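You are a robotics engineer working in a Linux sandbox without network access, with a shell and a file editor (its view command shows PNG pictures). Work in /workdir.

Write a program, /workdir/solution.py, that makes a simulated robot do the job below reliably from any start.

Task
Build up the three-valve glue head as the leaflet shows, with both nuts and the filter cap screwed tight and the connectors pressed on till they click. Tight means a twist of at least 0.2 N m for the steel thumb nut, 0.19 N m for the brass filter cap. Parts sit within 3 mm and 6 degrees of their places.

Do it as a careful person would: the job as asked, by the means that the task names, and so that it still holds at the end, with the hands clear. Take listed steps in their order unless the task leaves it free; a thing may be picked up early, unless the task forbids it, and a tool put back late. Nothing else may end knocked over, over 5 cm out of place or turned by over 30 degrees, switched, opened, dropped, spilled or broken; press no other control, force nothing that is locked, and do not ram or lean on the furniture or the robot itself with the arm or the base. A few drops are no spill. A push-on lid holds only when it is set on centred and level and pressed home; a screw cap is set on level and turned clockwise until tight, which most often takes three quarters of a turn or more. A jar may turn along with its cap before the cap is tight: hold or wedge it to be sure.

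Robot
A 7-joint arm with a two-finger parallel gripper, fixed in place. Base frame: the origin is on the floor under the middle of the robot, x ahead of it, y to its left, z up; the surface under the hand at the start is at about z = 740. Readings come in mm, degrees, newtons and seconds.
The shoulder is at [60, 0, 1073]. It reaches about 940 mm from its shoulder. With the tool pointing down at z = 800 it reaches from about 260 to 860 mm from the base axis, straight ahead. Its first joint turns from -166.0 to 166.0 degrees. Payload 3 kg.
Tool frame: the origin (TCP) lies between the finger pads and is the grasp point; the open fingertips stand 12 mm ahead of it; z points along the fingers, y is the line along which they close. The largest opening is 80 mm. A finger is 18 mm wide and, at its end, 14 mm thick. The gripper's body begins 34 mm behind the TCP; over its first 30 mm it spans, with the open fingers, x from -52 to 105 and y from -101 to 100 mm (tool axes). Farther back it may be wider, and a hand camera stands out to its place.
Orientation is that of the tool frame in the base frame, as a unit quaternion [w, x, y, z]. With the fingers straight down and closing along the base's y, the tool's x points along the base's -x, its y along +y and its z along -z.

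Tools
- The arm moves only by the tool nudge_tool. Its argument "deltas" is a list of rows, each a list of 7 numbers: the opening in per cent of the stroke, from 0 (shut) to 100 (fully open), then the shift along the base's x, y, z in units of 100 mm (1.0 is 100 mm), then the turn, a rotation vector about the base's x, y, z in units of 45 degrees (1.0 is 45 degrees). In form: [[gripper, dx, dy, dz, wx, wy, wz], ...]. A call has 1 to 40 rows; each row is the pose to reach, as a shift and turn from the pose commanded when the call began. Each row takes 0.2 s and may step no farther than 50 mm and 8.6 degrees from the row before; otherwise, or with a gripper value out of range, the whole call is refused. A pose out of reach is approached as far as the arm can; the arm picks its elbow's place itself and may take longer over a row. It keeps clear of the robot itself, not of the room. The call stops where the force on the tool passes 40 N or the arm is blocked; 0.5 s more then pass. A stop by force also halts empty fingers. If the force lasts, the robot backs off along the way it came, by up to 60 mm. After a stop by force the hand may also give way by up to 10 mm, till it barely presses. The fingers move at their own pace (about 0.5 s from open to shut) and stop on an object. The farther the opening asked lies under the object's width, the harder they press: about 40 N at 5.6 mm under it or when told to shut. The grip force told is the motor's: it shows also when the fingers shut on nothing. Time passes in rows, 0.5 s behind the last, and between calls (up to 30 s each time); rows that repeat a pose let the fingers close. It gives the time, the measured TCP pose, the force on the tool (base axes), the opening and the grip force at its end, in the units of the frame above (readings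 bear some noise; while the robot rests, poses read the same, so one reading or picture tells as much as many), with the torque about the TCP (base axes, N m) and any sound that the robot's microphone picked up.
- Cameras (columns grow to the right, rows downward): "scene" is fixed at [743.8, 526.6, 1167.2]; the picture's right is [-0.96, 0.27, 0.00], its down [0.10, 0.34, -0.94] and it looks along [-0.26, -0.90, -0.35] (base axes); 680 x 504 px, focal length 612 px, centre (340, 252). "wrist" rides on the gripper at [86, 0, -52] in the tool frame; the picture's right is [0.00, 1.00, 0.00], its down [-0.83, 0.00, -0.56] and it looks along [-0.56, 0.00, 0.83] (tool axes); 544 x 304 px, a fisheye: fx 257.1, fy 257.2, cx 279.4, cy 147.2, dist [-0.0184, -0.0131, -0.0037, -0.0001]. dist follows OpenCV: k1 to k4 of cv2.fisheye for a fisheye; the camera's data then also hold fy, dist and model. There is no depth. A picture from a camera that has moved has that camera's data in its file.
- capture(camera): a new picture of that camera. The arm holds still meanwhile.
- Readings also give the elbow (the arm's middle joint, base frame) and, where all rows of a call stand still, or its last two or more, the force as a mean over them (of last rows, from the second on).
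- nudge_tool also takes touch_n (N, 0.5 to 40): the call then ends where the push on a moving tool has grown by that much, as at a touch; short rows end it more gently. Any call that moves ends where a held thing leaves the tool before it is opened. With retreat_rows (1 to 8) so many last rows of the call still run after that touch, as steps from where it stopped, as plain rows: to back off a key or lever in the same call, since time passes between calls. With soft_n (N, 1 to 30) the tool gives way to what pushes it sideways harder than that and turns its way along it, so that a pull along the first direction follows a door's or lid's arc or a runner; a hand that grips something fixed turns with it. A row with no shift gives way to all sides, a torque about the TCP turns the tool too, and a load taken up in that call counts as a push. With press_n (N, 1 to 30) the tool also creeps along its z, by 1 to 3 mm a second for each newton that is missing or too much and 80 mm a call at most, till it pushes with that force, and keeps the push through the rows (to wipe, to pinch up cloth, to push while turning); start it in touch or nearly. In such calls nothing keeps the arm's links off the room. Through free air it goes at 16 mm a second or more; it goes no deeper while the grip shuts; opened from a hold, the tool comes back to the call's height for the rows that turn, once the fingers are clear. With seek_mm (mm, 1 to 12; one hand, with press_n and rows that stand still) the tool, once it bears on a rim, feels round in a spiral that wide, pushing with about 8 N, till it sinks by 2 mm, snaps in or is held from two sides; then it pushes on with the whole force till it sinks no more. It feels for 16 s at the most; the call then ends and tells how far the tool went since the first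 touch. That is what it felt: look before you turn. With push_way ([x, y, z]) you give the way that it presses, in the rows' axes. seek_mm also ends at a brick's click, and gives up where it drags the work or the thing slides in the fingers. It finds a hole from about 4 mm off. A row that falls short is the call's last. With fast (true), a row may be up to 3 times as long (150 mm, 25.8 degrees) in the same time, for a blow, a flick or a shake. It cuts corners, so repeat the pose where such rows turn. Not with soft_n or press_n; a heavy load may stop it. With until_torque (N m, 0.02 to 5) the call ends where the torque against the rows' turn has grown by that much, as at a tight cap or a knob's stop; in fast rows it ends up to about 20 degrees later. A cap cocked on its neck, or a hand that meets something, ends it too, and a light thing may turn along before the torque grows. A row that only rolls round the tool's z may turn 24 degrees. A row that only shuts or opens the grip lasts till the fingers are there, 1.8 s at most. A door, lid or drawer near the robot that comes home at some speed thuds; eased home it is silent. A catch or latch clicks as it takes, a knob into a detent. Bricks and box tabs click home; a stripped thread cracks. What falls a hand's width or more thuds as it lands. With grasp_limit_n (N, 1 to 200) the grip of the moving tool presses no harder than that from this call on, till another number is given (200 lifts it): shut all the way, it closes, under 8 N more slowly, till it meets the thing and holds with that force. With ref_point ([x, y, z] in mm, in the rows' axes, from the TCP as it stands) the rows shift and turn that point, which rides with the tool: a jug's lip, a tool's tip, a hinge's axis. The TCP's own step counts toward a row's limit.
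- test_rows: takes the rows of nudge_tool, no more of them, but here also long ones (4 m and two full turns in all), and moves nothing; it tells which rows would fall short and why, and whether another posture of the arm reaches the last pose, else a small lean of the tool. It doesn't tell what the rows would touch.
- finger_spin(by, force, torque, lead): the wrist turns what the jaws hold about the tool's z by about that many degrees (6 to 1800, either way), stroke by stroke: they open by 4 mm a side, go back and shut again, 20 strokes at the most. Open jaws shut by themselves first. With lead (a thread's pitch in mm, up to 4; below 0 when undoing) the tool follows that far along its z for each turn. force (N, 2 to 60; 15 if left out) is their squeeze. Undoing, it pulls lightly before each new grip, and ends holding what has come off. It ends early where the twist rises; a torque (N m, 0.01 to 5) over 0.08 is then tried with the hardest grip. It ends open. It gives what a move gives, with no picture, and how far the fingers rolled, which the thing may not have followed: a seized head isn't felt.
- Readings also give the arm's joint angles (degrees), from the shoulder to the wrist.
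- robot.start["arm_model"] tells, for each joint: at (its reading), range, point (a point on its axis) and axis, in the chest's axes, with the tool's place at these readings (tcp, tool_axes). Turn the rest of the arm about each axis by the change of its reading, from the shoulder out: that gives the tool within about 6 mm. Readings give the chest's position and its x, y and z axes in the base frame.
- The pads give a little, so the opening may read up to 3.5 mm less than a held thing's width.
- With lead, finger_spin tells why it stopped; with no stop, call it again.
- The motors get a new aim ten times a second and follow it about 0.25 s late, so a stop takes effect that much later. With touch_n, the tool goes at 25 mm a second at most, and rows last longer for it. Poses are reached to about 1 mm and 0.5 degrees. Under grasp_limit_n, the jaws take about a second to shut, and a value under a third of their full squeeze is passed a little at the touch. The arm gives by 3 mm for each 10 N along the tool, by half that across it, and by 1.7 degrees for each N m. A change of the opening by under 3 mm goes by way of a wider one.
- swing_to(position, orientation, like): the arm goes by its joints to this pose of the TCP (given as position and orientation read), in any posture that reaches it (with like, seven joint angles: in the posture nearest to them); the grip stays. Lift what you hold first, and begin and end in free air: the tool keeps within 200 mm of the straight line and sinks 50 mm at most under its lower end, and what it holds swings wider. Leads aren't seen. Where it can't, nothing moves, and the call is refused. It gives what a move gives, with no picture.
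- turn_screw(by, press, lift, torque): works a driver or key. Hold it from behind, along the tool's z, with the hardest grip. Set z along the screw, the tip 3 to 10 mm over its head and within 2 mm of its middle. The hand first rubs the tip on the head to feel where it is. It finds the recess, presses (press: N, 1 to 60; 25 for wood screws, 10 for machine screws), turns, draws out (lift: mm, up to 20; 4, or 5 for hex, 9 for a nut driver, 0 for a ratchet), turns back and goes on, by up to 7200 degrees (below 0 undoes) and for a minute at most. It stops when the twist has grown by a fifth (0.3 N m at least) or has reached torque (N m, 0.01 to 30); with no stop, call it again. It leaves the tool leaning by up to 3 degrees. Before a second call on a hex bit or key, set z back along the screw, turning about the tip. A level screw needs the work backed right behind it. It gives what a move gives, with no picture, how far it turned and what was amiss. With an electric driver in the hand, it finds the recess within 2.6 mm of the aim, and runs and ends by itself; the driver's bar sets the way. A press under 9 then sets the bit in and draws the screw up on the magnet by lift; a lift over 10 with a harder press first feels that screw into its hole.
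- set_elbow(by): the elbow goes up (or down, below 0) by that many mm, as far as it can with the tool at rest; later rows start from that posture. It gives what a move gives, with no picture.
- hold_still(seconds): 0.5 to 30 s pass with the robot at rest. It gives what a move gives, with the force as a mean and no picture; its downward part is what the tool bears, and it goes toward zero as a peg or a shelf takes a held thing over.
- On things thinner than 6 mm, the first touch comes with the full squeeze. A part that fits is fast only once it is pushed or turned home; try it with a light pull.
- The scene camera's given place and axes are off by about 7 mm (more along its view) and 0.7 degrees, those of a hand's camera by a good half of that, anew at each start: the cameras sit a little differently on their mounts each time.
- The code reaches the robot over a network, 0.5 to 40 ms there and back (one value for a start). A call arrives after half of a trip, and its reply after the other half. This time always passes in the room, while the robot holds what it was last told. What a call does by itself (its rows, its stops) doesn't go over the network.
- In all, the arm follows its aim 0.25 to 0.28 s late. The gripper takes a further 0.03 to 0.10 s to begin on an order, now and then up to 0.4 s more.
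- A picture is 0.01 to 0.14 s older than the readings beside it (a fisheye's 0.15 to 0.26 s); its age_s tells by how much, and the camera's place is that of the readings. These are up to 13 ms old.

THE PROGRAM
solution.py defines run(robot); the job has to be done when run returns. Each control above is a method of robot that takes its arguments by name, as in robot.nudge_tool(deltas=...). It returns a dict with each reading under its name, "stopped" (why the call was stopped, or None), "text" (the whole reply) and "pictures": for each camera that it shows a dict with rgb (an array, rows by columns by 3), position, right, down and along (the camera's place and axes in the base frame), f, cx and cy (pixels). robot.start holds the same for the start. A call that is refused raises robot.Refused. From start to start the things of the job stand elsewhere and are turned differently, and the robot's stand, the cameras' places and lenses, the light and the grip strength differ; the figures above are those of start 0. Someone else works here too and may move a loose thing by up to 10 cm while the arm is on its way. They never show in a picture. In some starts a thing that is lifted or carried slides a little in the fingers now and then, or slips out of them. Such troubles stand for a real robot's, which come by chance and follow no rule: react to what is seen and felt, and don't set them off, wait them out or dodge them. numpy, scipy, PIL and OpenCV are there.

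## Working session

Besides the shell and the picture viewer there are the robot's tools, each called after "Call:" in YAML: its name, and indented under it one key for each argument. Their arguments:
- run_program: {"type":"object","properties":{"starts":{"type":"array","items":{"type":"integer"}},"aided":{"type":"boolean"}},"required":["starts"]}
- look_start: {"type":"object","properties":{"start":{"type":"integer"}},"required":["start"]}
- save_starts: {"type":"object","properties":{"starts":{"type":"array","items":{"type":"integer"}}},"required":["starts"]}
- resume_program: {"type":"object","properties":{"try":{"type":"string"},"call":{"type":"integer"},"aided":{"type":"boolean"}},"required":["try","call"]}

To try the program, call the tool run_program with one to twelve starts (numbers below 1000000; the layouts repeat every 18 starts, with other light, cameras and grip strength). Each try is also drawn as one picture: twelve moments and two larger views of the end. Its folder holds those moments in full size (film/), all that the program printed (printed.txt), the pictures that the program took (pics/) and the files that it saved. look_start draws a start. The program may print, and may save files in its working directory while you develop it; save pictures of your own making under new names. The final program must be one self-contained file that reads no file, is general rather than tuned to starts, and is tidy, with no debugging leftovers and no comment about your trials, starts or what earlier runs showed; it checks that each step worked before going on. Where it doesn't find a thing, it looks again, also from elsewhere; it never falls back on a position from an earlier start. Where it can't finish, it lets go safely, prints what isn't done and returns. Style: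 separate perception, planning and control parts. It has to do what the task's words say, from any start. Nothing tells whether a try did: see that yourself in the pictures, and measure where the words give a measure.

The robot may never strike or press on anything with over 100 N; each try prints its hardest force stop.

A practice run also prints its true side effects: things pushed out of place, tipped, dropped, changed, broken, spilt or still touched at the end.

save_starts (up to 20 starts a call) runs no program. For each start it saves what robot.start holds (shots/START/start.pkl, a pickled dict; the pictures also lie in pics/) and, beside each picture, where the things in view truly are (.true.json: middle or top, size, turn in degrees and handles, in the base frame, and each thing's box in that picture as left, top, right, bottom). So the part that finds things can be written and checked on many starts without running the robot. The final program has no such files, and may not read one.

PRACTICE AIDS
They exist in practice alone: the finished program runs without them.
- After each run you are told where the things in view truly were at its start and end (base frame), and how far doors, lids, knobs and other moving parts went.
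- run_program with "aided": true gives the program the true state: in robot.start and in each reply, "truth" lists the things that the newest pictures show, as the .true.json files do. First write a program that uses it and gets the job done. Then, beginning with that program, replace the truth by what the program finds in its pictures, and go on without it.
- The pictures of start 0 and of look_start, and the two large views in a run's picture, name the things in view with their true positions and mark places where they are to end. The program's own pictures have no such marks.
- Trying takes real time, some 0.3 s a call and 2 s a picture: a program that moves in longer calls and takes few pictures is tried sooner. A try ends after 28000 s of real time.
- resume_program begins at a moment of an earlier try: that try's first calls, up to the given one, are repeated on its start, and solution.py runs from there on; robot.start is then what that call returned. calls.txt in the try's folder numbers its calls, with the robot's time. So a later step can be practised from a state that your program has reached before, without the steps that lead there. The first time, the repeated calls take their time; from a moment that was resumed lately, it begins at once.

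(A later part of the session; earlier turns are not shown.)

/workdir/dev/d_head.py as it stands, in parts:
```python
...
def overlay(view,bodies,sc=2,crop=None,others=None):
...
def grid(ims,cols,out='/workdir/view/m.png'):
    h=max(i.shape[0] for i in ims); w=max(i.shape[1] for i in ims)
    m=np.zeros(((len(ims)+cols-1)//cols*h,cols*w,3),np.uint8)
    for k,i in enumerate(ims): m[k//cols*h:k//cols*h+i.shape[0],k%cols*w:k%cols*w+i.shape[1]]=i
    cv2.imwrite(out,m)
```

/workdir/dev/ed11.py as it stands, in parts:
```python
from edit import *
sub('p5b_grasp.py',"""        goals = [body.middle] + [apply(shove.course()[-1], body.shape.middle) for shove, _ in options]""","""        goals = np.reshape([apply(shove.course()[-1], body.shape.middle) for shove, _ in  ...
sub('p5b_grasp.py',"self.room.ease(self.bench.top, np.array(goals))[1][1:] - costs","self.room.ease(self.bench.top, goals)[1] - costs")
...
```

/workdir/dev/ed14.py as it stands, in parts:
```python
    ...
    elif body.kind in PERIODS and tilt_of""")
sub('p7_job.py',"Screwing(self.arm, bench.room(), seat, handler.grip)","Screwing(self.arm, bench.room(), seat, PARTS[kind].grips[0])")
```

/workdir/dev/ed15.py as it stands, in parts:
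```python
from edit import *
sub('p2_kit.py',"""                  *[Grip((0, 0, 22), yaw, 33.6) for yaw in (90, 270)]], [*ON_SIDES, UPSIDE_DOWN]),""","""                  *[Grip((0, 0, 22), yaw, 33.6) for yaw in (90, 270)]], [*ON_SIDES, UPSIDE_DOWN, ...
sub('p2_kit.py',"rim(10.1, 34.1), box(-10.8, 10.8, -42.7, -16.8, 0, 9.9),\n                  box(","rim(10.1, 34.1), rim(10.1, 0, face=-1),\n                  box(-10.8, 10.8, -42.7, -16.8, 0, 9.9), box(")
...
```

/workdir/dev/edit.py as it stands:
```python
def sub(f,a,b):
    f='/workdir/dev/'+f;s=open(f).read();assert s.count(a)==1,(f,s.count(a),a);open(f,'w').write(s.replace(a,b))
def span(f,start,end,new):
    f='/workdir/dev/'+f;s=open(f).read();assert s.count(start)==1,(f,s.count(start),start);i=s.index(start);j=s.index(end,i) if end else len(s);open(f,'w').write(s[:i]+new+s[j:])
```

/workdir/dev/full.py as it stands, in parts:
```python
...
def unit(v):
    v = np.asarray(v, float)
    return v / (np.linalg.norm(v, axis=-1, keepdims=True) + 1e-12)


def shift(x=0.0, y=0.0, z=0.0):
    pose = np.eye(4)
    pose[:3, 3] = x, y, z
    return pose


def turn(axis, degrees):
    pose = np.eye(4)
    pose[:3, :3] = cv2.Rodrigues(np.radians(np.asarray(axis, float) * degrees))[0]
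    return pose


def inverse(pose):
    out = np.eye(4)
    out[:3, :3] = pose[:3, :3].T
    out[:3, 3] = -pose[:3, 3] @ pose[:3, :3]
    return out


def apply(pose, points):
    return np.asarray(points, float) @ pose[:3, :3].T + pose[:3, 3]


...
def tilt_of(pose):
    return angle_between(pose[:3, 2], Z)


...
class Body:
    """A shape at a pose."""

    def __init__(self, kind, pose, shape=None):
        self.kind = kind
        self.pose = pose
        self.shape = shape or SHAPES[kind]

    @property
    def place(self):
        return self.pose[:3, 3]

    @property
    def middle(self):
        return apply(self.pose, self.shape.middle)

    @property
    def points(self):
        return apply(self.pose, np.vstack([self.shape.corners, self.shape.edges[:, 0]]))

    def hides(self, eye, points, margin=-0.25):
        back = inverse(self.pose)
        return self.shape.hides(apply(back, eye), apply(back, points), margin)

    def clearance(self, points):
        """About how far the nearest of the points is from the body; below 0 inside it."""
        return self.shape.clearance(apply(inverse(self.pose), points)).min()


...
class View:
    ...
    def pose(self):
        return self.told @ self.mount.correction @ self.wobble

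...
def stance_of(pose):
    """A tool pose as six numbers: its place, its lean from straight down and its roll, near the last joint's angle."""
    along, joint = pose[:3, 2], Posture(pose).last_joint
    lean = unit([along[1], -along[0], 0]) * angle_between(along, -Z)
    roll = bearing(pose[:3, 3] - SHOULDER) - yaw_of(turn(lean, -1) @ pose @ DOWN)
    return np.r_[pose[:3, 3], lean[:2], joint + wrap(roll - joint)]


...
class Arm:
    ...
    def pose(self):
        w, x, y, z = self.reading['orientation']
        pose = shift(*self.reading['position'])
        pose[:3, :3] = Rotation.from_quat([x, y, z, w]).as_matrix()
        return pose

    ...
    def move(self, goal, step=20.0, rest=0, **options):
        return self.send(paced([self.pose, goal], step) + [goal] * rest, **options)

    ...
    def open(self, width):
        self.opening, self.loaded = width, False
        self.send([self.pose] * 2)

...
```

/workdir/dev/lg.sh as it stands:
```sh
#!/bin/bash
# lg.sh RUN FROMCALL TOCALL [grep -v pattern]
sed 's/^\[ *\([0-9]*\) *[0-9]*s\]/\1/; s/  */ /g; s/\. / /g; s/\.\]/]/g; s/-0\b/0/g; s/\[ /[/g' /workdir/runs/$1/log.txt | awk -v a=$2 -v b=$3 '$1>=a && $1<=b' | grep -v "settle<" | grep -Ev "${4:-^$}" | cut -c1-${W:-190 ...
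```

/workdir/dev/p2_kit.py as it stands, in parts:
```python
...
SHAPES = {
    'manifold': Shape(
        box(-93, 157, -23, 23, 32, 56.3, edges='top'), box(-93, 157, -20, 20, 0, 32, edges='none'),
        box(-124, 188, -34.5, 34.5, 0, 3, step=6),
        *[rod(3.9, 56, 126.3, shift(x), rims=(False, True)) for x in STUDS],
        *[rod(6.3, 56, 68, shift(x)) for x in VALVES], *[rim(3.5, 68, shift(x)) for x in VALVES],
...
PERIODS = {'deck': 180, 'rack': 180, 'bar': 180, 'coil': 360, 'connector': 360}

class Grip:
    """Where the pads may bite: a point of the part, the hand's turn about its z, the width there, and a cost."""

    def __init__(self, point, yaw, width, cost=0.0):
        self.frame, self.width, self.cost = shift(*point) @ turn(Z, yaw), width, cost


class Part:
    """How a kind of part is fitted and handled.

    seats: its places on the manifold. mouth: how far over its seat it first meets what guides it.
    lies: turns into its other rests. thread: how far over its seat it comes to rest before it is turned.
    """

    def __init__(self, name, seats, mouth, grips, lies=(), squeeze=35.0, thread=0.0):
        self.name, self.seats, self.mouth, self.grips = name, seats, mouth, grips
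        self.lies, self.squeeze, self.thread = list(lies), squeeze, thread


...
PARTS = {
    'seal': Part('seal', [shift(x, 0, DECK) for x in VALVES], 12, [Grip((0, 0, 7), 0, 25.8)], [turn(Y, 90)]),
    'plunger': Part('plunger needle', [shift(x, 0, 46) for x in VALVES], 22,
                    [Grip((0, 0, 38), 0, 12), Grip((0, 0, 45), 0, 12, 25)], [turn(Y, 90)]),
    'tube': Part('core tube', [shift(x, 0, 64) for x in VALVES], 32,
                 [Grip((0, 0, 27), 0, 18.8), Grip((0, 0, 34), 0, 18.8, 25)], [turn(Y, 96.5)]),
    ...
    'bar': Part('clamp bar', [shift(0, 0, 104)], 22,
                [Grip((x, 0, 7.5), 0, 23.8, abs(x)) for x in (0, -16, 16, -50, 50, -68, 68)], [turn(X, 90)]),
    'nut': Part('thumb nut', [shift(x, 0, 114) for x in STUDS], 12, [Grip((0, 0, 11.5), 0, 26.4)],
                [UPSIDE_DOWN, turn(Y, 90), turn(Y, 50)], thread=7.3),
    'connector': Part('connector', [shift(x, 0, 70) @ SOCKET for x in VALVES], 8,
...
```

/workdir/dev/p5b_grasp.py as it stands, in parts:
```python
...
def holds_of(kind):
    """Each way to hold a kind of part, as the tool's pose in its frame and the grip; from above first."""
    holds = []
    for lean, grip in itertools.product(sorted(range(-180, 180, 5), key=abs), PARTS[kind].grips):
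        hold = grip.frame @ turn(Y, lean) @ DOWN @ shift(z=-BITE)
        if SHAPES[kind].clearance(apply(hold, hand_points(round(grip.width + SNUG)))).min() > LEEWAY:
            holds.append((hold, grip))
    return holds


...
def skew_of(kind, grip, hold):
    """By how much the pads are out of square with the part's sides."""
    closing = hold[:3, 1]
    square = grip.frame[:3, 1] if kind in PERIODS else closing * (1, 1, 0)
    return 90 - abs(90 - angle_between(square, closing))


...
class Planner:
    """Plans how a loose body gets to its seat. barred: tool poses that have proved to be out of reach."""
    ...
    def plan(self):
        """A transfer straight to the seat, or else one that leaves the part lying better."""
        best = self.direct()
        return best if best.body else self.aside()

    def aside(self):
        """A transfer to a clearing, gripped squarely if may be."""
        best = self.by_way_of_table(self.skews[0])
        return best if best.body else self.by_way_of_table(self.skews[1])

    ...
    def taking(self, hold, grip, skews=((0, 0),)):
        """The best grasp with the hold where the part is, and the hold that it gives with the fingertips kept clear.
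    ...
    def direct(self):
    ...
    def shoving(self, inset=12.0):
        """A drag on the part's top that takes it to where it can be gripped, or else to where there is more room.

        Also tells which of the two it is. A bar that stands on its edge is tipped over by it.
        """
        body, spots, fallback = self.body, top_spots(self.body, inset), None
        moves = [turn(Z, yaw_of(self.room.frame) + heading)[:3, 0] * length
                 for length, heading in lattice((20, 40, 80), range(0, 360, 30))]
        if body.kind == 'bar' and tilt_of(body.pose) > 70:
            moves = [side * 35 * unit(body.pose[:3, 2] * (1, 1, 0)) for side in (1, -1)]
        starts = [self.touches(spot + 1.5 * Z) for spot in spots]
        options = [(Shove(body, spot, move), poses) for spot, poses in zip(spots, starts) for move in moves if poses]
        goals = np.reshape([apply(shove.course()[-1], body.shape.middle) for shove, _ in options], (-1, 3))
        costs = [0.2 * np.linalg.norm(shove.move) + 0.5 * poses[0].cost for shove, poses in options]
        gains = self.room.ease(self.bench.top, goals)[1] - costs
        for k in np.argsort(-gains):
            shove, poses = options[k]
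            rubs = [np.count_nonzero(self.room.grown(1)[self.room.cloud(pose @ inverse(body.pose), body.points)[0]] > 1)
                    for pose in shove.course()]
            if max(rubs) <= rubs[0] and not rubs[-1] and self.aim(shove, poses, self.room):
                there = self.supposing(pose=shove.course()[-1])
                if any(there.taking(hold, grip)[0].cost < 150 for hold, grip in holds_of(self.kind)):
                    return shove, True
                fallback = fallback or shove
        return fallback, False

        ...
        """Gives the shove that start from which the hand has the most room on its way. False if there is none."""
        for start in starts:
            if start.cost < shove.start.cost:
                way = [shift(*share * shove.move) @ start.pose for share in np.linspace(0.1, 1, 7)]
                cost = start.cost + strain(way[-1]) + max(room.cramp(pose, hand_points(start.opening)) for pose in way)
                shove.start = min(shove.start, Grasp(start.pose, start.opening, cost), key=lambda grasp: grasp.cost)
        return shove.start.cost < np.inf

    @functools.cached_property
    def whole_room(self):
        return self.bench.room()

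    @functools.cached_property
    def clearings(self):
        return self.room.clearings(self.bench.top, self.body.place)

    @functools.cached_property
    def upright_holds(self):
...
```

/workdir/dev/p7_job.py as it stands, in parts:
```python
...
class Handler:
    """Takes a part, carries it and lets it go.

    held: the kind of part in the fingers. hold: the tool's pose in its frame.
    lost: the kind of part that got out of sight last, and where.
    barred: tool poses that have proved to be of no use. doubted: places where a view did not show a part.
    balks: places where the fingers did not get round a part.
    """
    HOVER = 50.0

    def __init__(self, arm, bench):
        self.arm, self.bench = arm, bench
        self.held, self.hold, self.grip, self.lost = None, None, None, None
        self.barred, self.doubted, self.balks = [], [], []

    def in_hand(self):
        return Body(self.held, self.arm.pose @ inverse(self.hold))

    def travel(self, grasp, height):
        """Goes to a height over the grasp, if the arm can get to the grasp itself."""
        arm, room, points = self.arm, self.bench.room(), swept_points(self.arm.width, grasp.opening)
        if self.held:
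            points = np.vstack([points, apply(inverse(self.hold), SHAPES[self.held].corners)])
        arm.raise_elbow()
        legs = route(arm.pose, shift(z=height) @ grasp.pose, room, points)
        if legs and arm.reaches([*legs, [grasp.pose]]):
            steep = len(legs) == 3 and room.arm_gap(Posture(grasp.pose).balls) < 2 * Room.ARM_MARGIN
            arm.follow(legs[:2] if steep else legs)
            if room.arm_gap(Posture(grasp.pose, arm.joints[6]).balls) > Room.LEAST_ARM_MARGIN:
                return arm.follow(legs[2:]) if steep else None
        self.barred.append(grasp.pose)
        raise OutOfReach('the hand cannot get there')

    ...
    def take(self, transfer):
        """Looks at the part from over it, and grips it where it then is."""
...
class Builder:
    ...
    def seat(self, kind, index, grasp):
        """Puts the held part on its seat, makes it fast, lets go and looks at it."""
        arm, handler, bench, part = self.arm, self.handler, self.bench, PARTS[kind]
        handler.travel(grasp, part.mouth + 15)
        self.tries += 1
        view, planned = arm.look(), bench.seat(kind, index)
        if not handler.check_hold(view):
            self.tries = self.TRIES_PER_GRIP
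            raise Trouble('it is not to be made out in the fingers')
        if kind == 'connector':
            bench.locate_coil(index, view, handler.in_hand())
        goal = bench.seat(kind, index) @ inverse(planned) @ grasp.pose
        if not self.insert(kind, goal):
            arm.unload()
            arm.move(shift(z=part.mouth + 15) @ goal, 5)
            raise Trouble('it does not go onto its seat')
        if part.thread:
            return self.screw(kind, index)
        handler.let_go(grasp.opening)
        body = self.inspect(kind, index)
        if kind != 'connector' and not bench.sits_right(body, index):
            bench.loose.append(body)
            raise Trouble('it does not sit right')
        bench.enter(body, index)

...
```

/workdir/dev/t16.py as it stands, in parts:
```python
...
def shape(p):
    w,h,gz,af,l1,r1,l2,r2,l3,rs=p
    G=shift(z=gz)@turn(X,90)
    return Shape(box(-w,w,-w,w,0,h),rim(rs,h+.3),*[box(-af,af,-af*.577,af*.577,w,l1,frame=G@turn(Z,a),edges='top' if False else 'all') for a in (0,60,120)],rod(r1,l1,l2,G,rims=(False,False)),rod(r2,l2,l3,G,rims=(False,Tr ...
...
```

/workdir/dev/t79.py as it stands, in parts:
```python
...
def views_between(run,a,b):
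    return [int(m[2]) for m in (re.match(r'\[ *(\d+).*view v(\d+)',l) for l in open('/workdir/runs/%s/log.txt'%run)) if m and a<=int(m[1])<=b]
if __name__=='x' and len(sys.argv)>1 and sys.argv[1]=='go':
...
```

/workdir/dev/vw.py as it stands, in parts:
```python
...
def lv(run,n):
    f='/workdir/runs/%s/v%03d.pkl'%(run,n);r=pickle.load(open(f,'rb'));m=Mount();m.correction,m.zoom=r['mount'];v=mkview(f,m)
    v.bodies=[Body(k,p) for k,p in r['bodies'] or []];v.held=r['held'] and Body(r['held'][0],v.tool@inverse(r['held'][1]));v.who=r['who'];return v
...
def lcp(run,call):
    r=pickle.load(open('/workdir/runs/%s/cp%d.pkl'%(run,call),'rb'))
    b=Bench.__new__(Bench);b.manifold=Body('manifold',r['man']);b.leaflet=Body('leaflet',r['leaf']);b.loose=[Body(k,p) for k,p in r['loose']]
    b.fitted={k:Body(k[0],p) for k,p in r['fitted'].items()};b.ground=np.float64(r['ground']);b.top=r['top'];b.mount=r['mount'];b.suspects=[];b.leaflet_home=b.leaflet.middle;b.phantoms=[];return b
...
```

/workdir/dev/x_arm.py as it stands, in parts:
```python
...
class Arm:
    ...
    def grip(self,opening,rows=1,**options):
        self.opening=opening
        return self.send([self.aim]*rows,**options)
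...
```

```bash
cd /workdir/dev; n=$(grep -m1 "does not go" /workdir/runs/041_start97/log.txt | sed 's/^\[ *\([0-9]*\).*/\1/');  W=190 ./lg.sh 041_start97 $((n-22)) $((n+16)) | grep -v "unload<\|open<"; W=190 ./lg.sh 041_start97 $((n+17)) $((n+90)) | grep -E "PLAN|TROUBLE|slide|confirm take|candidates|insert<seat"
```

```text
747 roll<regrip<meets<tighten<sc n2 p[-33.1 0.1 131.6] q3 -3 q7 -172 F[0 0 0] Tz 0.01 w 34.3 g 0 t 1092 
749 squeeze<regrip<meets<tighten n2 p[-32.8 0.3 131.6] q3 -3 q7 -171 F[0 1 0] Tz 0.02 w 25.8 g 39 t 1094 {'grasp_limit_n': 200.0} 
750 roll<meets<tighten<screw<sea n11 p[-32.9 0.3 131.6] q3 -5 q7 -155 F[2 1 0] Tz 0.14 w 25.5 g 39 t 1095 {'until_torque': 0.38} stopped in row 3: the torque grew by the amount asked
753 move<rise<let_go<screw<seat n5 p[-33.1 0.6 181.7] q3 -5 q7 -154 F[0 0 0] Tz 0.04 w 34.3 g 0 t 1099 
753 CHECKPOINT nut 1
753 PLAN nut at [426 195 8] tilt 0: roll -43 lean 0 cant 0 op 42 c 20 -> roll -157 lean 0 cant 0 op 34 c 1 seat
755 follow<follow<travel<take n23 p[426.1 194.4 68.1] q3 -27 q7 -53 F[0 0 0] Tz 0.00 w 34.3 g 0 t 1105 
757 view v114 take
757 confirm take nut [427 196 8] True 0.80(0.82) 
758 approach<take n6 p[426.7 195.9 22.2] q3 -26 q7 -52 F[0 -1 0] Tz 0.01 w 42.1 g 0 t 1109 {'touch_n': 8} 
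759 move<approach<take n3 p[427.2 195.7 16.9] q3 -26 q7 -52 F[0 1 0] Tz 0.01 w 42.1 g 0 t 1110 {'touch_n': 8} 
760 squeeze<take n2 p[427.1 195.8 17 ] q3 -26 q7 -52 F[0 0 0] Tz 0.01 w 25.7 g 34 t 1111 {'grasp_limit_n': 35.0} 
761 move<rise<lift n3 p[427.3 195.5 27.4] q3 -26 q7 -52 F[0 1 -1] Tz 0.00 w 25.7 g 34 t 1112 {'touch_n': 15} 
763 follow<follow<travel<seat n26 p[32.5 0.1 157.7] q3 -5 q7 -158 F[0 0 0] Tz 0.03 w 25.7 g 34 t 1118 
764 view v115 seat
764 slide nut None 
765 move<insert<seat n4 p[32.4 0 147 ] q3 -5 q7 -158 F[0 -1 0] Tz 0.01 w 25.7 g 34 t 1121 {'touch_n': 8} 
766 insert<seat n7 p[32.2 0.8 141.2] q3 -5 q7 -157 F[1 1 0] Tz 0.01 w 25.7 g 34 t 1122 {'touch_n': 8} stopped in row 5: force changed by as much as was asked
767 insert<seat n2 p[32.2 0.7 141.1] q3 -4 q7 -156 F[-1 1 7] Tz 0.01 w 25.7 g 34 t 1130 {'press_n': 10, 'seek_mm': 4, 'push_way': [0, 0, -1]} the tool went since the first touch: [0.0, 0.0, 
769 move<seat n4 p[32.6 -1.2 157 ] q3 -4 q7 -157 F[0 0 0] Tz 0.03 w 25.7 g 34 t 1133 
769 TROUBLE nut 1 it does not go onto its seat
769 CHECKPOINT nut 1
771 follow<follow<travel<seat n3 p[32.4 0.6 158.7] q3 -4 q7 -158 F[0 0 0] Tz 0.00 w 25.7 g 34 t 1134 
772 view v116 seat
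772 slide nut None 
773 move<insert<seat n4 p[32.7 0.2 147.3] q3 -4 q7 -158 F[0 0 0] Tz 0.01 w 25.7 g 34 t 1136 {'touch_n': 8} 
774 insert<seat n7 p[31.9 0.6 141.6] q3 -4 q7 -158 F[0 0 0] Tz 0.02 w 25.7 g 34 t 1138 {'touch_n': 8} stopped in row 4: force changed by as much as was asked
775 insert<seat n2 p[31.9 0.7 141.5] q3 -3 q7 -157 F[-1 1 7] Tz 0.01 w 25.7 g 34 t 1143 {'press_n': 10, 'seek_mm': 4, 'push_way': [0, 0, -1]} the tool went since the first touch: [0.1, 0.0, 
777 move<seat n3 p[32 0.4 157.6] q3 -3 q7 -158 F[1 0 -1] Tz 0.04 w 25.7 g 34 t 1146 
777 TROUBLE nut 1 it does not go onto its seat
777 CHECKPOINT nut 1
779 follow<follow<travel<seat n3 p[32.3 0.1 158.4] q3 -3 q7 -158 F[0 0 0] Tz 0.02 w 25.7 g 34 t 1147 
780 view v117 seat
780 slide nut None 
781 move<insert<seat n4 p[32.4 0.1 147.1] q3 -3 q7 -157 F[-1 0 -1] Tz 0.01 w 25.7 g 34 t 1149 {'touch_n': 8} 
782 insert<seat n7 p[32.1 0.3 141.7] q3 -3 q7 -157 F[0 0 0] Tz 0.01 w 25.7 g 33 t 1151 {'touch_n': 8} stopped in row 5: force changed by as much as was asked
783 insert<seat n2 p[32.1 0.1 141.6] q3 -3 q7 -156 F[0 2 7] Tz 0.01 w 25.7 g 34 t 1157 {'press_n': 10, 'seek_mm': 4, 'push_way': [0, 0, -1]} the tool went since the first touch: [0.1, 0.0, 0
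785 move<seat n3 p[32.5 0.3 157.8] q3 -3 q7 -157 F[0 1 0] Tz 0.03 w 25.7 g 34 t 1159 
785 TROUBLE nut 1 it does not go onto its seat
785 CHECKPOINT nut 1
788 slide nut None 
789 move<insert<seat n4 p[32.4 0.1 148 ] q3 -2 q7 -157 F[0 0 0] Tz 0.04 w 25.7 g 34 t 1163 {'touch_n': 8} 
791 insert<seat n7 p[32.1 0.2 141.8] q3 -2 q7 -157 F[0 0 0] Tz 0.02 w 25.7 g 34 t 1165 {'touch_n': 8} stopped in row 4: force changed by as much as was asked
792 insert<seat n2 p[32.1 0.1 141.7] q3 -2 q7 -156 F[1 1 8] Tz 0.03 w 25.7 g 34 t 1172 {'press_n': 10, 'seek_mm': 4, 'push_way': [0, 0, -1]} the tool went since the first touch: [0.1, 0.0, 0
794 TROUBLE nut 1 it does not go onto its seat
812 candidates nut [('0.72', array([285., -130., 8]), 0), ('0.36', array([283., -129., 11]), 50), ('0.35', array([282., -132., 13]), 90), ('0.29', array([287., -129., 13]), 90)]
812 PLAN nut at [285 -130 8] tilt 0: roll -43 lean 0 cant 0 op 42 c 3 -> roll -157 lean 0 cant 0 op 34 c 1 seat
817 confirm take nut [285 -131 8] True 0.65(0.71) 
824 slide nut None 
825 move<insert<seat n4 p[32.6 0.1 147.1] q3 -25 q7 -165 F[0 0 -1] Tz 0.02 w 25.4 g 34 t 1221 {'touch_n': 8} 
826 insert<seat n7 p[32 0.6 138.8] q3 -24 q7 -165 F[0 0 0] Tz 0.00 w 25.5 g 35 t 1223 {'touch_n': 8} stopped in row 7: force changed by as much as was asked
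```

```bash
cd /workdir/dev; n=$(grep -m1 "DROP bar" /workdir/runs/041_start101/log.txt | sed 's/^\[ *\([0-9]*\).*/\1/');  W=230 ./lg.sh 041_start101 $((n-1)) 3000 | grep -E "PLAN|TROUBLE|slide|confirm take|candidates|PERCHED|SHOVE|DROP|squeeze|lift|HINDR|stopped|shove|CHECK| take$| seat$"; n=$(grep -m1 "DROP nut" /workdir/runs/041_start103/log.txt | sed 's/^\[ *\([0-9]*\).*/\1/');  W=230 ./lg.sh 041_start103 $((n-1)) 3000 | grep -E "PLAN|TROUBLE|slide|confirm take|candidates|PERCHED|SHOVE|DROP|squeeze|lift|HINDR|stopped|shove|CHECK|EASE"
```

```text
801 DROP bar [0 0 156]
801 TROUBLE bar 0 let go on purpose
803 CHECKPOINT bar 0
827 candidates bar [('0.94', array([-70., 53., 5]), 0), ('0.94', array([-70., 53., 5]), 0), ('0.93', array([-70., 53., 5]), 0), ('0.93', array([-70., 53., 5]), 0)]
827 candidates connector [('0.60', array([-171., 58., 12]), 180), ('0.59', array([-161., 55., 12]), 0), ('0.54', array([-162., 55., 12]), 180), ('0.51', array([-171., 58., 12]), 0)]
839 PLAN bar at [-70 53 5] tilt 0: roll -84 lean 5 cant 0 op 40 c 79 -> roll -92 lean 5 cant 0 op 32 c 3 seat
845 view v151 take
845 confirm take bar [-70 53 5] True 0.60(0.79) 0.36(0.49) 0.39(0.50) 0.44(0.56) 0.40(0.50) truth-seen [0.4 -1.3 0.1] tilt 180 dyaw 0
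848 squeeze<take n2 p[-139.2 53.5 14.2] q3 -135 q7 -44 F[0 0 0] Tz 0.01 w 23.8 g 31 t 1342 {'grasp_limit_n': 35.0} 
849 move<rise<lift n3 p[-138.9 53.3 24.7] q3 -134 q7 -44 F[0 0 -1] Tz 0.00 w 23.8 g 32 t 1343 {'touch_n': 15} 
852 view v152 seat
852 slide bar UNKNOWN truth-seen [6.6 0.5 -10.1] tilt 170 dyaw 6
852 TROUBLE bar 0 it is not to be made out in the fingers
852 CHECKPOINT bar 0
855 follow<follow<travel<set_dow n22 p[-3.3 -35.8 149.8] q3 -135 q7 -71 F[-1 -3 1] Tz 0.00 w 0.0 g 0 t 1356 stopped in row 5: the held thing left the tool
855 TROUBLE bar 0 the part slipped out of the fingers
858 CHECKPOINT bar 0
882 candidates bar [('0.15', array([1., 104., 12]), 90), ('0.14', array([-4., 99., 5]), 0), ('0.13', array([4., 62., 12]), 90), ('0.12', array([-5., 75., 5]), 0)]
915 candidates bar [('0.20', array([-4., 63., 12]), 90), ('0.14', array([33., 66., 12]), 90), ('0.12', array([-5., 62., 12]), 90), ('0.11', array([20., 95., 12]), 90)]
927 PERCHED bar [('0.82', array([15., 65., 48]), 93), ('0.82', array([15., 65., 48]), 93)]
939 CHECKPOINT coil 1
939 PLAN coil at [1 -13 87] tilt 0: roll -109 lean 0 cant 0 op 50 c 2 -> roll -99 lean 0 cant 0 op 42 c 0 seat
945 view v173 take
945 confirm take coil [1 -13 87] True 0.51(0.75) 0.29(0.63) 0.20(0.47) 0.42(0.75) truth-seen [0.3 0.9 0 ] tilt 0 dyaw 0
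949 squeeze<take n2 p[0.9 0.3 101.5] q3 -141 q7 -88 F[0 0 0] Tz 0.00 w 33.6 g 33 t 1490 {'grasp_limit_n': 35.0} 
950 move<rise<lift n3 p[-1 0.1 111.1] q3 -139 q7 -89 F[0 0 -1] Tz 0.02 w 33.6 g 33 t 1491 {'touch_n': 15} 
955 view v174 seat
955 slide coil None truth-seen [0.1 0.8 0.3] tilt 0 dyaw 0
964 CHECKPOINT bar 0
976 CHECKPOINT coil 0
976 PLAN coil at [-65 -13 87] tilt 1: roll -95 lean 1 cant 0 op 50 c 2 -> roll -92 lean 0 cant 0 op 42 c 0 seat
982 view v179 take
982 confirm take coil [-65 -14 87] True 0.49(0.72) 0.27(0.56) 0.19(0.44) 0.40(0.73) truth-seen [0.7 0.4 0.3] tilt 0 dyaw 1
985 squeeze<take n2 p[-65.4 0.2 100.9] q3 -138 q7 -71 F[0 0 0] Tz 0.02 w 33.9 g 32 t 1542 {'grasp_limit_n': 35.0} 
986 move<rise<lift n3 p[-65.5 0.7 110.3] q3 -138 q7 -73 F[0 0 -1] Tz 0.02 w 33.9 g 32 t 1543 {'touch_n': 15} 
991 view v180 seat
991 slide coil None truth-seen [0.1 0.5 0.1] tilt 1 dyaw 1
999 insert<seat n14 p[-65.1 0.2 100.9] q3 -138 q7 -71 F[0 0 0] Tz 0.02 w 33.9 g 32 t 1558 {'touch_n': 8} stopped in row 14: force changed by as much as was asked
1003 CHECKPOINT bar 0
1027 SHOVE None False
1027 SHOVE None False
1027 HINDRANCE None
1027 TROUBLE bar 0 the hand cannot get round it as it lies
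1028 CHECKPOINT bar 0
1040 candidates bar [('0.24', array([3., 63., 12]), 90), ('0.20', array([-2., 68., 5]), 0)]
1052 candidates bar [('0.21', array([6., 64., 12]), 90), ('0.19', array([5., 71., 12]), 90), ('0.17', array([-4., 63., 5]), 0), ('0.16', array([1., 64., 5]), 0)]
1052 PERCHED bar [('0.93', array([20., 72., 46]), 88), ('0.93', array([20., 72., 46]), 88)]
1085 candidates bar []
1097 PERCHED bar [('0.68', array([21., 68., 47]), 91), ('0.59', array([21., 65., 48]), 88)]
1109 PERCHED bar [('1.02', array([19., 72., 45]), 88), ('1.01', array([19., 72., 45]), 88)]
1121 TROUBLE bar 0 none is in sight
1121 CHECKPOINT bar 0
1153 candidates bar [('0.12', array([37., 71., 12]), 90), ('0.10', array([28., 103., 12]), 90)]
1165 PERCHED bar [('0.66', array([20., 68., 47]), 92), ('0.65', array([20., 68., 47]), 92)]
1177 PERCHED bar [('1.05', array([19., 71., 45]), 88), ('0.91', array([20., 67., 48]), 87)]
1201 SHOVE None False
1201 SHOVE None False
1201 HINDRANCE None
1201 TROUBLE bar 0 the hand cannot get round it as it lies
545 DROP nut [32 0 158]
545 TROUBLE nut 1 let go on purpose
547 CHECKPOINT nut 1
565 candidates cap [('0.88', array([129., 73., 21]), 0), ('0.88', array([129., 73., 21]), 0), ('0.27', array([128., 73., 21]), 0), ('0.27', array([128., 73., 21]), 180)]
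565 candidates nut []
590 candidates nut [('0.48', array([-88., 383., 11]), 50), ('0.45', array([-373., 235., 13]), 90), ('0.37', array([-66., 383., 11]), 50), ('0.35', array([262., 376., 11]), 50)]
590 SHOVE None False
590 SHOVE None False
590 HINDRANCE None
590 EASE None
590 TROUBLE nut 1 the hand cannot get round it as it lies
590 CHECKPOINT nut 1
615 candidates nut [('0.30', array([-85., 382., 11]), 50), ('0.27', array([-371., 240., 8]), 0), ('0.27', array([-372., 237., 11]), 50), ('0.26', array([-371., 239., 8]), 180)]
622 candidates nut [('0.45', array([-373., 235., 13]), 90), ('0.26', array([-369., 238., 11]), 50), ('0.25', array([-371., 235., 13]), 90), ('0.24', array([-370., 239., 11]), 50)]
630 SHOVE None False
630 SHOVE ('nut', array([-369., 232., 27]), 'by', array([40., 0., 0]), array([18., -51., -168]), 171) True
632 follow<follow<travel<shove<m n6 p[-367.6 228.3 91.9] q3 -18 q7 -133 F[0 0 0] Tz 0.02 w 9.6 g 0 t 917 
633 follow<follow<travel<shove<m n3 p[-367 227.6 92 ] q3 -20 q7 -131 F[0 0 0] Tz 0.01 w 9.6 g 0 t 918 
634 open<shove<make_room<choose n2 p[-367 227.7 92 ] q3 -20 q7 -131 F[0 0 0] Tz 0.04 w 0.9 g 0 t 920 
635 approach<shove<make_room<cho n6 p[-365.8 227.2 47.5] q3 -19 q7 -132 F[0 0 0] Tz 0.03 w 0.9 g 0 t 922 {'touch_n': 8} 
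636 move<approach<shove<make_roo n3 p[-368.2 227.7 42.5] q3 -17 q7 -135 F[-1 0 0] Tz 0.01 w 0.9 g 0 t 923 {'touch_n': 8} 
638 shove<make_room<choose n14 p[-327.1 227.2 30.9] q3 -22 q7 -128 F[0 0 1] Tz 0.03 w 0.9 g 0 t 927 {'press_n': 4, 'push_way': [0, 0, -1]} 
639 unload<shove<make_room<choos n3 p[-327.2 227.4 31 ] q3 -22 q7 -128 F[0 0 1] Tz 0.00 w 0.9 g 0 t 929 
640 move<rise<shove<make_room<ch n5 p[-326.9 227.3 80.9] q3 -22 q7 -128 F[0 -1 0] Tz 0.01 w 0.9 g 0 t 930 
640 CHECKPOINT nut 1
646 candidates nut [('0.44', array([-377., 237., 13]), 90), ('0.24', array([-378., 237., 13]), 90), ('0.21', array([-377., 239., 11]), 50), ('0.19', array([-379., 238., 8]), 180)]
653 candidates nut [('0.49', array([-376., 236., 13]), 90), ('0.24', array([-375., 241., 8]), 0), ('0.23', array([-376., 237., 13]), 90), ('0.23', array([-375., 241., 11]), 50)]
660 SHOVE None False
660 SHOVE None False
660 HINDRANCE None
660 EASE None
660 TROUBLE nut 1 the hand cannot get round it as it lies
661 CHECKPOINT nut 1
668 candidates nut [('0.44', array([-376., 237., 13]), 90), ('0.28', array([-374., 240., 11]), 50), ('0.27', array([-374., 240., 8]), 0), ('0.24', array([-376., 238., 13]), 90)]
675 candidates nut [('0.48', array([-376., 237., 13]), 90), ('0.29', array([-373., 240., 11]), 50), ('0.25', array([-375., 241., 8]), 0), ('0.24', array([-377., 238., 13]), 90)]
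682 SHOVE None False
682 SHOVE None False
682 HINDRANCE None
682 EASE None
682 TROUBLE nut 1 the hand cannot get round it as it lies
```

```bash
cd /workdir/dev; cat > t88.py <<'EOF'
__name__='x';exec(open('vw.py').read())
def views_between(run,a,b):
    return [int(m[2]) for m in (re.match(r'\[ *(\d+).*view v(\d+)',l) for l in open('/workdir/runs/%s/log.txt'%run)) if m and a<=int(m[1])<=b]
ims=[]
for run,N in (('041_start101',[151,152]+views_between('041_start101',1020,1027)[:2]),('041_start103',views_between('041_start103',655,660)[:2])):
    for n in N:
        v=lv(run,n);im=overlay(v,[v.held] if v.held else [b for b in v.bodies if b.kind in ('bar','nut')],1.1).copy();cv2.putText(im,run[-3:]+' %d'%n,(3,14),0,.5,(0,255,255),1);ims.append(im)
grid(ims,2)
EOF
python3 t88.py; W=200 ./lg.sh 041_start101 839 856
```

```text
839 view v150 view<circle
839 refit on_seat<review_coils coil share 0.73 [0.3 0.4 0.2 0.1 0.5 2.4] truth-seen [0.6 0.2 0.2] tilt 0 dyaw 1
839 refit on_seat<review_coils coil share 0.69 [0.6 0.6 0.1 0.1 0.5 0.3] truth-seen [0.2 0.4 0.1] tilt 0 dyaw 0
839 refit on_seat<review_coils coil share 0.71 [-1.1 0.1 0 0.2 0.1 0.6] truth-seen [0.3 0.1 0 ] tilt 0 dyaw 1
839 PLAN bar at [-70 53 5] tilt 0: roll -84 lean 5 cant 0 op 40 c 79 -> roll -92 lean 5 cant 0 op 32 c 3 seat
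840 raise_elbow<travel<take n0 p[9.4 -34.9 231.2] q3 -130 q7 -31 F[0 0 0] Tz 0.02 w 10.1 g 0 t 1331 {'by': 200} out of reach, approached as far as the arm can: row 1
842 follow<follow<travel<take n11 p[-139.4 53 80.3] q3 -135 q7 -51 F[0 0 0] Tz 0.04 w 10.1 g 0 t 1334 
843 follow<follow<travel<take n4 p[-137.4 55.6 64.7] q3 -133 q7 -48 F[0 0 0] Tz 0.02 w 10.1 g 0 t 1335 
844 open<take n2 p[-137.6 55.6 64.7] q3 -133 q7 -48 F[0 0 0] Tz 0.00 w 39.9 g 0 t 1336 
845 view v151 take
845 confirm take bar [-70 53 5] True 0.60(0.79) 0.36(0.49) 0.39(0.50) 0.44(0.56) 0.40(0.50) truth-seen [0.4 -1.3 0.1] tilt 180 dyaw 0
846 approach<take n6 p[-138.8 52.8 20.1] q3 -135 q7 -45 F[0 1 0] Tz 0.01 w 39.9 g 0 t 1339 {'touch_n': 8} 
847 move<approach<take n3 p[-139.2 53.5 14.1] q3 -135 q7 -44 F[-1 0 0] Tz 0.03 w 39.9 g 0 t 1340 {'touch_n': 8} 
848 squeeze<take n2 p[-139.2 53.5 14.2] q3 -135 q7 -44 F[0 0 0] Tz 0.01 w 23.8 g 31 t 1342 {'grasp_limit_n': 35.0} 
849 move<rise<lift n3 p[-138.9 53.3 24.7] q3 -134 q7 -44 F[0 0 -1] Tz 0.00 w 23.8 g 32 t 1343 {'touch_n': 15} 
851 follow<follow<travel<seat n14 p[-70.4 2.3 155.4] q3 -115 q7 -60 F[8 4 0] Tz 0.84 w 25.3 g 37 t 1347 
852 view v152 seat
852 slide bar UNKNOWN truth-seen [6.6 0.5 -10.1] tilt 170 dyaw 6
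852 TROUBLE bar 0 it is not to be made out in the fingers
852 CHECKPOINT bar 0
853 raise_elbow<travel<set_down n0 p[-69.3 1.9 154.9] q3 -136 q7 -72 F[7 1 0] Tz 0.74 w 25.3 g 37 t 1354 {'by': 200} out of reach, approached as far as the arm can: row 1
855 follow<follow<travel<set_dow n22 p[-3.3 -35.8 149.8] q3 -135 q7 -71 F[-1 -3 1] Tz 0.00 w 0.0 g 0 t 1356 stopped in row 5: the held thing left the tool
855 TROUBLE bar 0 the part slipped out of the fingers
856 unload<withdraw n3 p[-5.6 -33.8 149.2] q3 -135 q7 -71 F[0 0 0] Tz 0.03 w 0.0 g 12 t 1357 
```

View /workdir/view/m.png

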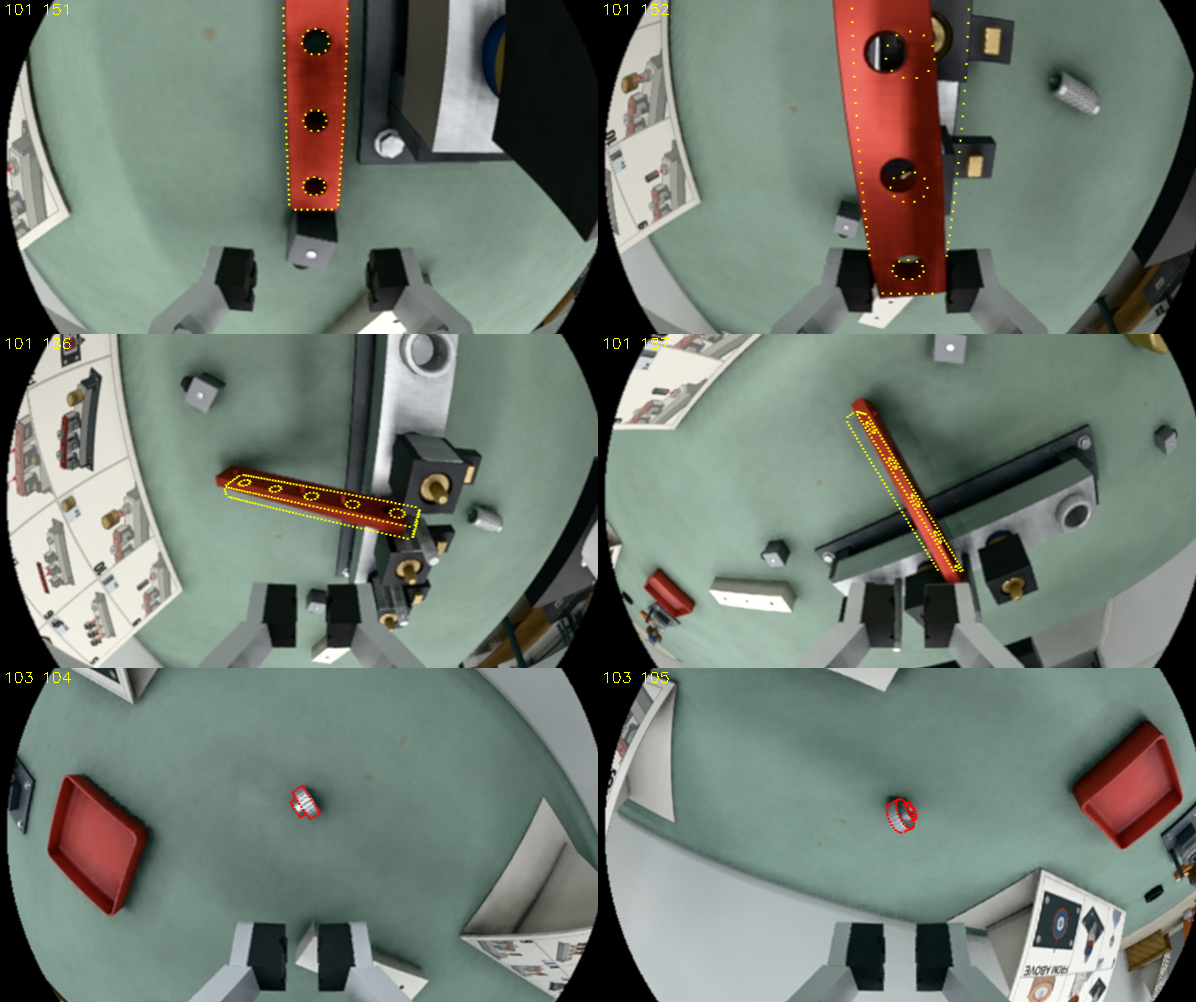

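```bash
cd /workdir/dev; cat > ed16.py <<'EOF'
from edit import *
span('p2_kit.py',"class Grip:","class Part:",'''class Grip:
    """Where the pads may bite: a point of the part, the hand's turn about its z, the width there, and a cost.

    axial: the pads bear on its top and its foot, which serves to move a part that stands on edge.
    """

    def __init__(self, point, yaw, width, cost=0.0, axial=False):
        self.frame = shift(*point) @ turn(Z, yaw) @ turn(X, 90 * axial)
        self.width, self.cost, self.axial = width, cost, axial


''')
sub('p2_kit.py',"""12, [Grip((0, 0, 7), 0, 25.8)], [turn(Y, 90)]),""","""12,
                 [Grip((0, 0, 7), 0, 25.8), Grip((0, 0, 4), 0, 8, 60, axial=True)], [turn(Y, 90)]),""")
sub('p2_kit.py',"""                [Grip((x, 0, 7.5), 0, 23.8, abs(x)) for x in (0, -16, 16, -50, 50, -68, 68)], [turn(X, 90)]),""",
"""                [*[Grip((x, 0, 7.5), 0, 23.8, abs(x)) for x in (0, -16, 16, -50, 50, -68, 68)],
                 *[Grip((x, 0, 4.9), 0, 9.8, abs(x), axial=True) for x in (-16, 16, -50, 50)]], [turn(X, 90)]),""")
sub('p2_kit.py',"""12, [Grip((0, 0, 11.5), 0, 26.4)],
""","""12,
                [Grip((0, 0, 11.5), 0, 26.4), Grip((0, 0, 7.8), 0, 15.6, 60, axial=True)],
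""")
sub('p5b_grasp.py',"""        hold = grip.frame @ turn(Y, lean) @ DOWN @ shift(z=-BITE)
        if SHAPES""","""        hold = grip.frame @ turn(Y, lean) @ DOWN @ shift(z=-BITE)
        if lean and grip.axial and kind not in PERIODS:
            continue
        if SHAPES""")
sub('p5b_grasp.py',"square = grip.frame[:3, 1] if kind in PERIODS else closing","square = grip.frame[:3, 1] if kind in PERIODS or grip.axial else closing")
sub('p5b_grasp.py',"""        \"\"\"A transfer straight to the seat, or else one that leaves the part lying better.\"\"\"
        best = self.direct()
        return best if best.body else self.aside()
""","""        \"\"\"A transfer straight to the seat, or else one that leaves the part lying better.

        There is none for a bar on its edge that can be tipped over where it is.
        \"\"\"
        best = self.direct()
        return best if best.body or self.topples and self.shoving()[1] else self.aside()
""")
sub('p5b_grasp.py',"        if body.kind == 'bar' and tilt_of(body.pose) > 70:\n","        if self.topples:\n")
sub('p5b_grasp.py',"""    @functools.cached_property
    def whole_room(self):""","""    @property
    def topples(self):
        return self.kind == 'bar' and tilt_of(self.body.pose) > 70

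    @functools.cached_property
    def whole_room(self):""")
sub('p7_job.py',"""            points = np.vstack([points, apply(inverse(self.hold), SHAPES[self.held].corners)])
""","""            corners = apply(inverse(self.hold), SHAPES[self.held].corners)
            points = np.vstack([points, *(apply(turn(Y, droop), corners) for droop in (-self.DROOP, 0, self.DROOP))])
""")
sub('p7_job.py',"    HOVER = 50.0\n","    HOVER, DROOP = 50.0, 12.0\n")
sub('p7_job.py',"""        handler.travel(grasp, part.mouth + 15)
""","""        hover = part.mouth + 15 + 0.3 * abs(handler.grip.frame[0, 3])
        handler.travel(grasp, hover)
""")
sub('p7_job.py',"arm.move(shift(z=part.mouth + 15) @ goal, 5)","arm.move(shift(z=hover) @ goal, 5)")
EOF
python3 ed16.py; cat > t89.py <<'EOF'
__name__='x';exec(open('vw.py').read())
def desc(T,b):
    if not T.body: return None
    return 'axial' if T.grip.axial else 'plain',T.grip.frame[:3,3],np.round(stance_of(T.take.pose)[3:]),round(T.take.cost),np.round(apply(inverse(b.manifold.pose),T.leave.pose[:3,3])),round(tilt_of(T.leave.pose@inverse(T.hold))),round(T.leave.cost)
for run,cp,kind,n in (('041_start101',1003,'bar',186),('041_start103',661,'nut',105)):
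    b=lcp(run,cp);v=lv(run,n);body=[x for x in v.bodies if x.kind==kind and tilt_of(x.pose)>45][0];b.loose=[x for x in b.loose if x.kind!=kind]+[body]
    P=Planner(b,body,b.seat(kind,len(PARTS[kind].seats)-1),[]);t=time.time();print(run,np.round(apply(inverse(b.manifold.pose),body.middle)),desc(P.plan(),b),time.time()-t)
    if kind=='nut':
        p0=body.pose;out=unit((body.middle-SHOULDER)*(1,1,0))
        for pull in (0,20,40,70):
            R=[]
            for yaw in range(0,180,15):
                c=shift(*body.middle);mid=apply(p0,body.shape.middle);bb=Body(kind,shift(*mid-pull*out)@turn(Z,yaw)@shift(*-mid)@p0);b.loose[-1]=bb
                P=Planner(b,bb,b.seat(kind,1),[]);R.append(''.join(sorted({'a' if g.axial else 'p' for sk in P.skews for h,g in holds_of(kind) if P.taking(h,g,sk)[0].cost<np.inf})) or '-')
            print(pull,R)
EOF
grep -n "view v18[4-7]" /workdir/runs/041_start101/log.txt | cut -c1-90; python3 t89.py; python3 t83.py 037_start75 bar,nut,seal 3
```

```text
1105:[1015 1646s]   view v184 view<circle
1111:[1019 1660s]   view v185 view<circle<examine<make_room<choose
1114:[1023 1662s]   view v186 view<circle<examine<make_room<choose
1117:[1027 1664s]   view v187 view<circle<examine<make_room<choose
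041_start101 [15. 65. 48.] ('axial', array([-16. ,   0. ,   4.9]), array([   1.,   22., -195.]), 60, array([ 200., -175.,   18.]), 90, 354) 2.7495810985565186
041_start103 [-376.  236.   13.] None 2.0497210025787354
0 ['-', '-', '-', '-', '-', '-', '-', '-', '-', '-', '-', '-']
20 ['a', '-', 'p', 'p', 'p', '-', 'p', '-', '-', '-', '-', '-']
40 ['a', 'ap', 'p', 'p', 'p', 'p', 'p', 'ap', 'a', '-', '-', '-']
70 ['a', 'ap', 'ap', 'p', 'p', 'p', 'p', 'ap', 'ap', 'a', 'a', 'a']
bar 0 [0. 0. 1.] ['seat', 'seat', 'seat'] 1s
bar 90 [0. 1. 0.] ['X', 'X', 'X'] 27s
nut 0 [0. 0. 1.] ['seat', 'seat', 'seat'] 1s
nut 180 [-0.  0. -1.] ['90(10)>0(9)>seat', '90(10)>0(9)>seat', '90(10)>0(9)>seat'] 17s
nut 90 [-1.  0.  0.] ['0(9)>seat', '0(14)>seat', '0(14)>seat'] 5s
nut 50 [-1.  0.  1.] ['seat', 'seat', 'seat'] 2s
seal 0 [0. 0. 1.] ['seat', 'seat', 'seat'] 4s
seal 90 [-1.  0.  0.] ['0(14)>seat', '0(14)>seat', '0(14)>seat'] 12s
```

```bash
cd /workdir/dev; python3 lint.py; wc -l p*.py; cat build.sh; cat /workdir/solution.py | head -3; ls /workdir; cat nat.json
```

```text
unused run
   246 p1_core.py
   167 p2_kit.py
   264 p3_view.py
   255 p3b_find.py
   371 p4_bench.py
   208 p5_plan.py
   343 p5b_grasp.py
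   163 p6_arm.py
   602 p7_job.py
    14 pv.py
  2633 total
#!/bin/bash
# writes the self-contained program
cd /workdir/dev; cat p1_core.py p2_kit.py p3_view.py p3b_find.py p4_bench.py p5_plan.py p5b_grasp.py p6_arm.py p7_job.py > /workdir/dev/full.py
python3 -m py_compile full.py && [ "$1" = go ] && cp full.py /workdir/solution.py
exec(open('/workdir/dev/d_nat.py').read())
dev
pics
runs
shots
solution.py
start0
view
{"seed":3,"first":[0,3,3,6,12],"p":0.4,"fails":3}
```

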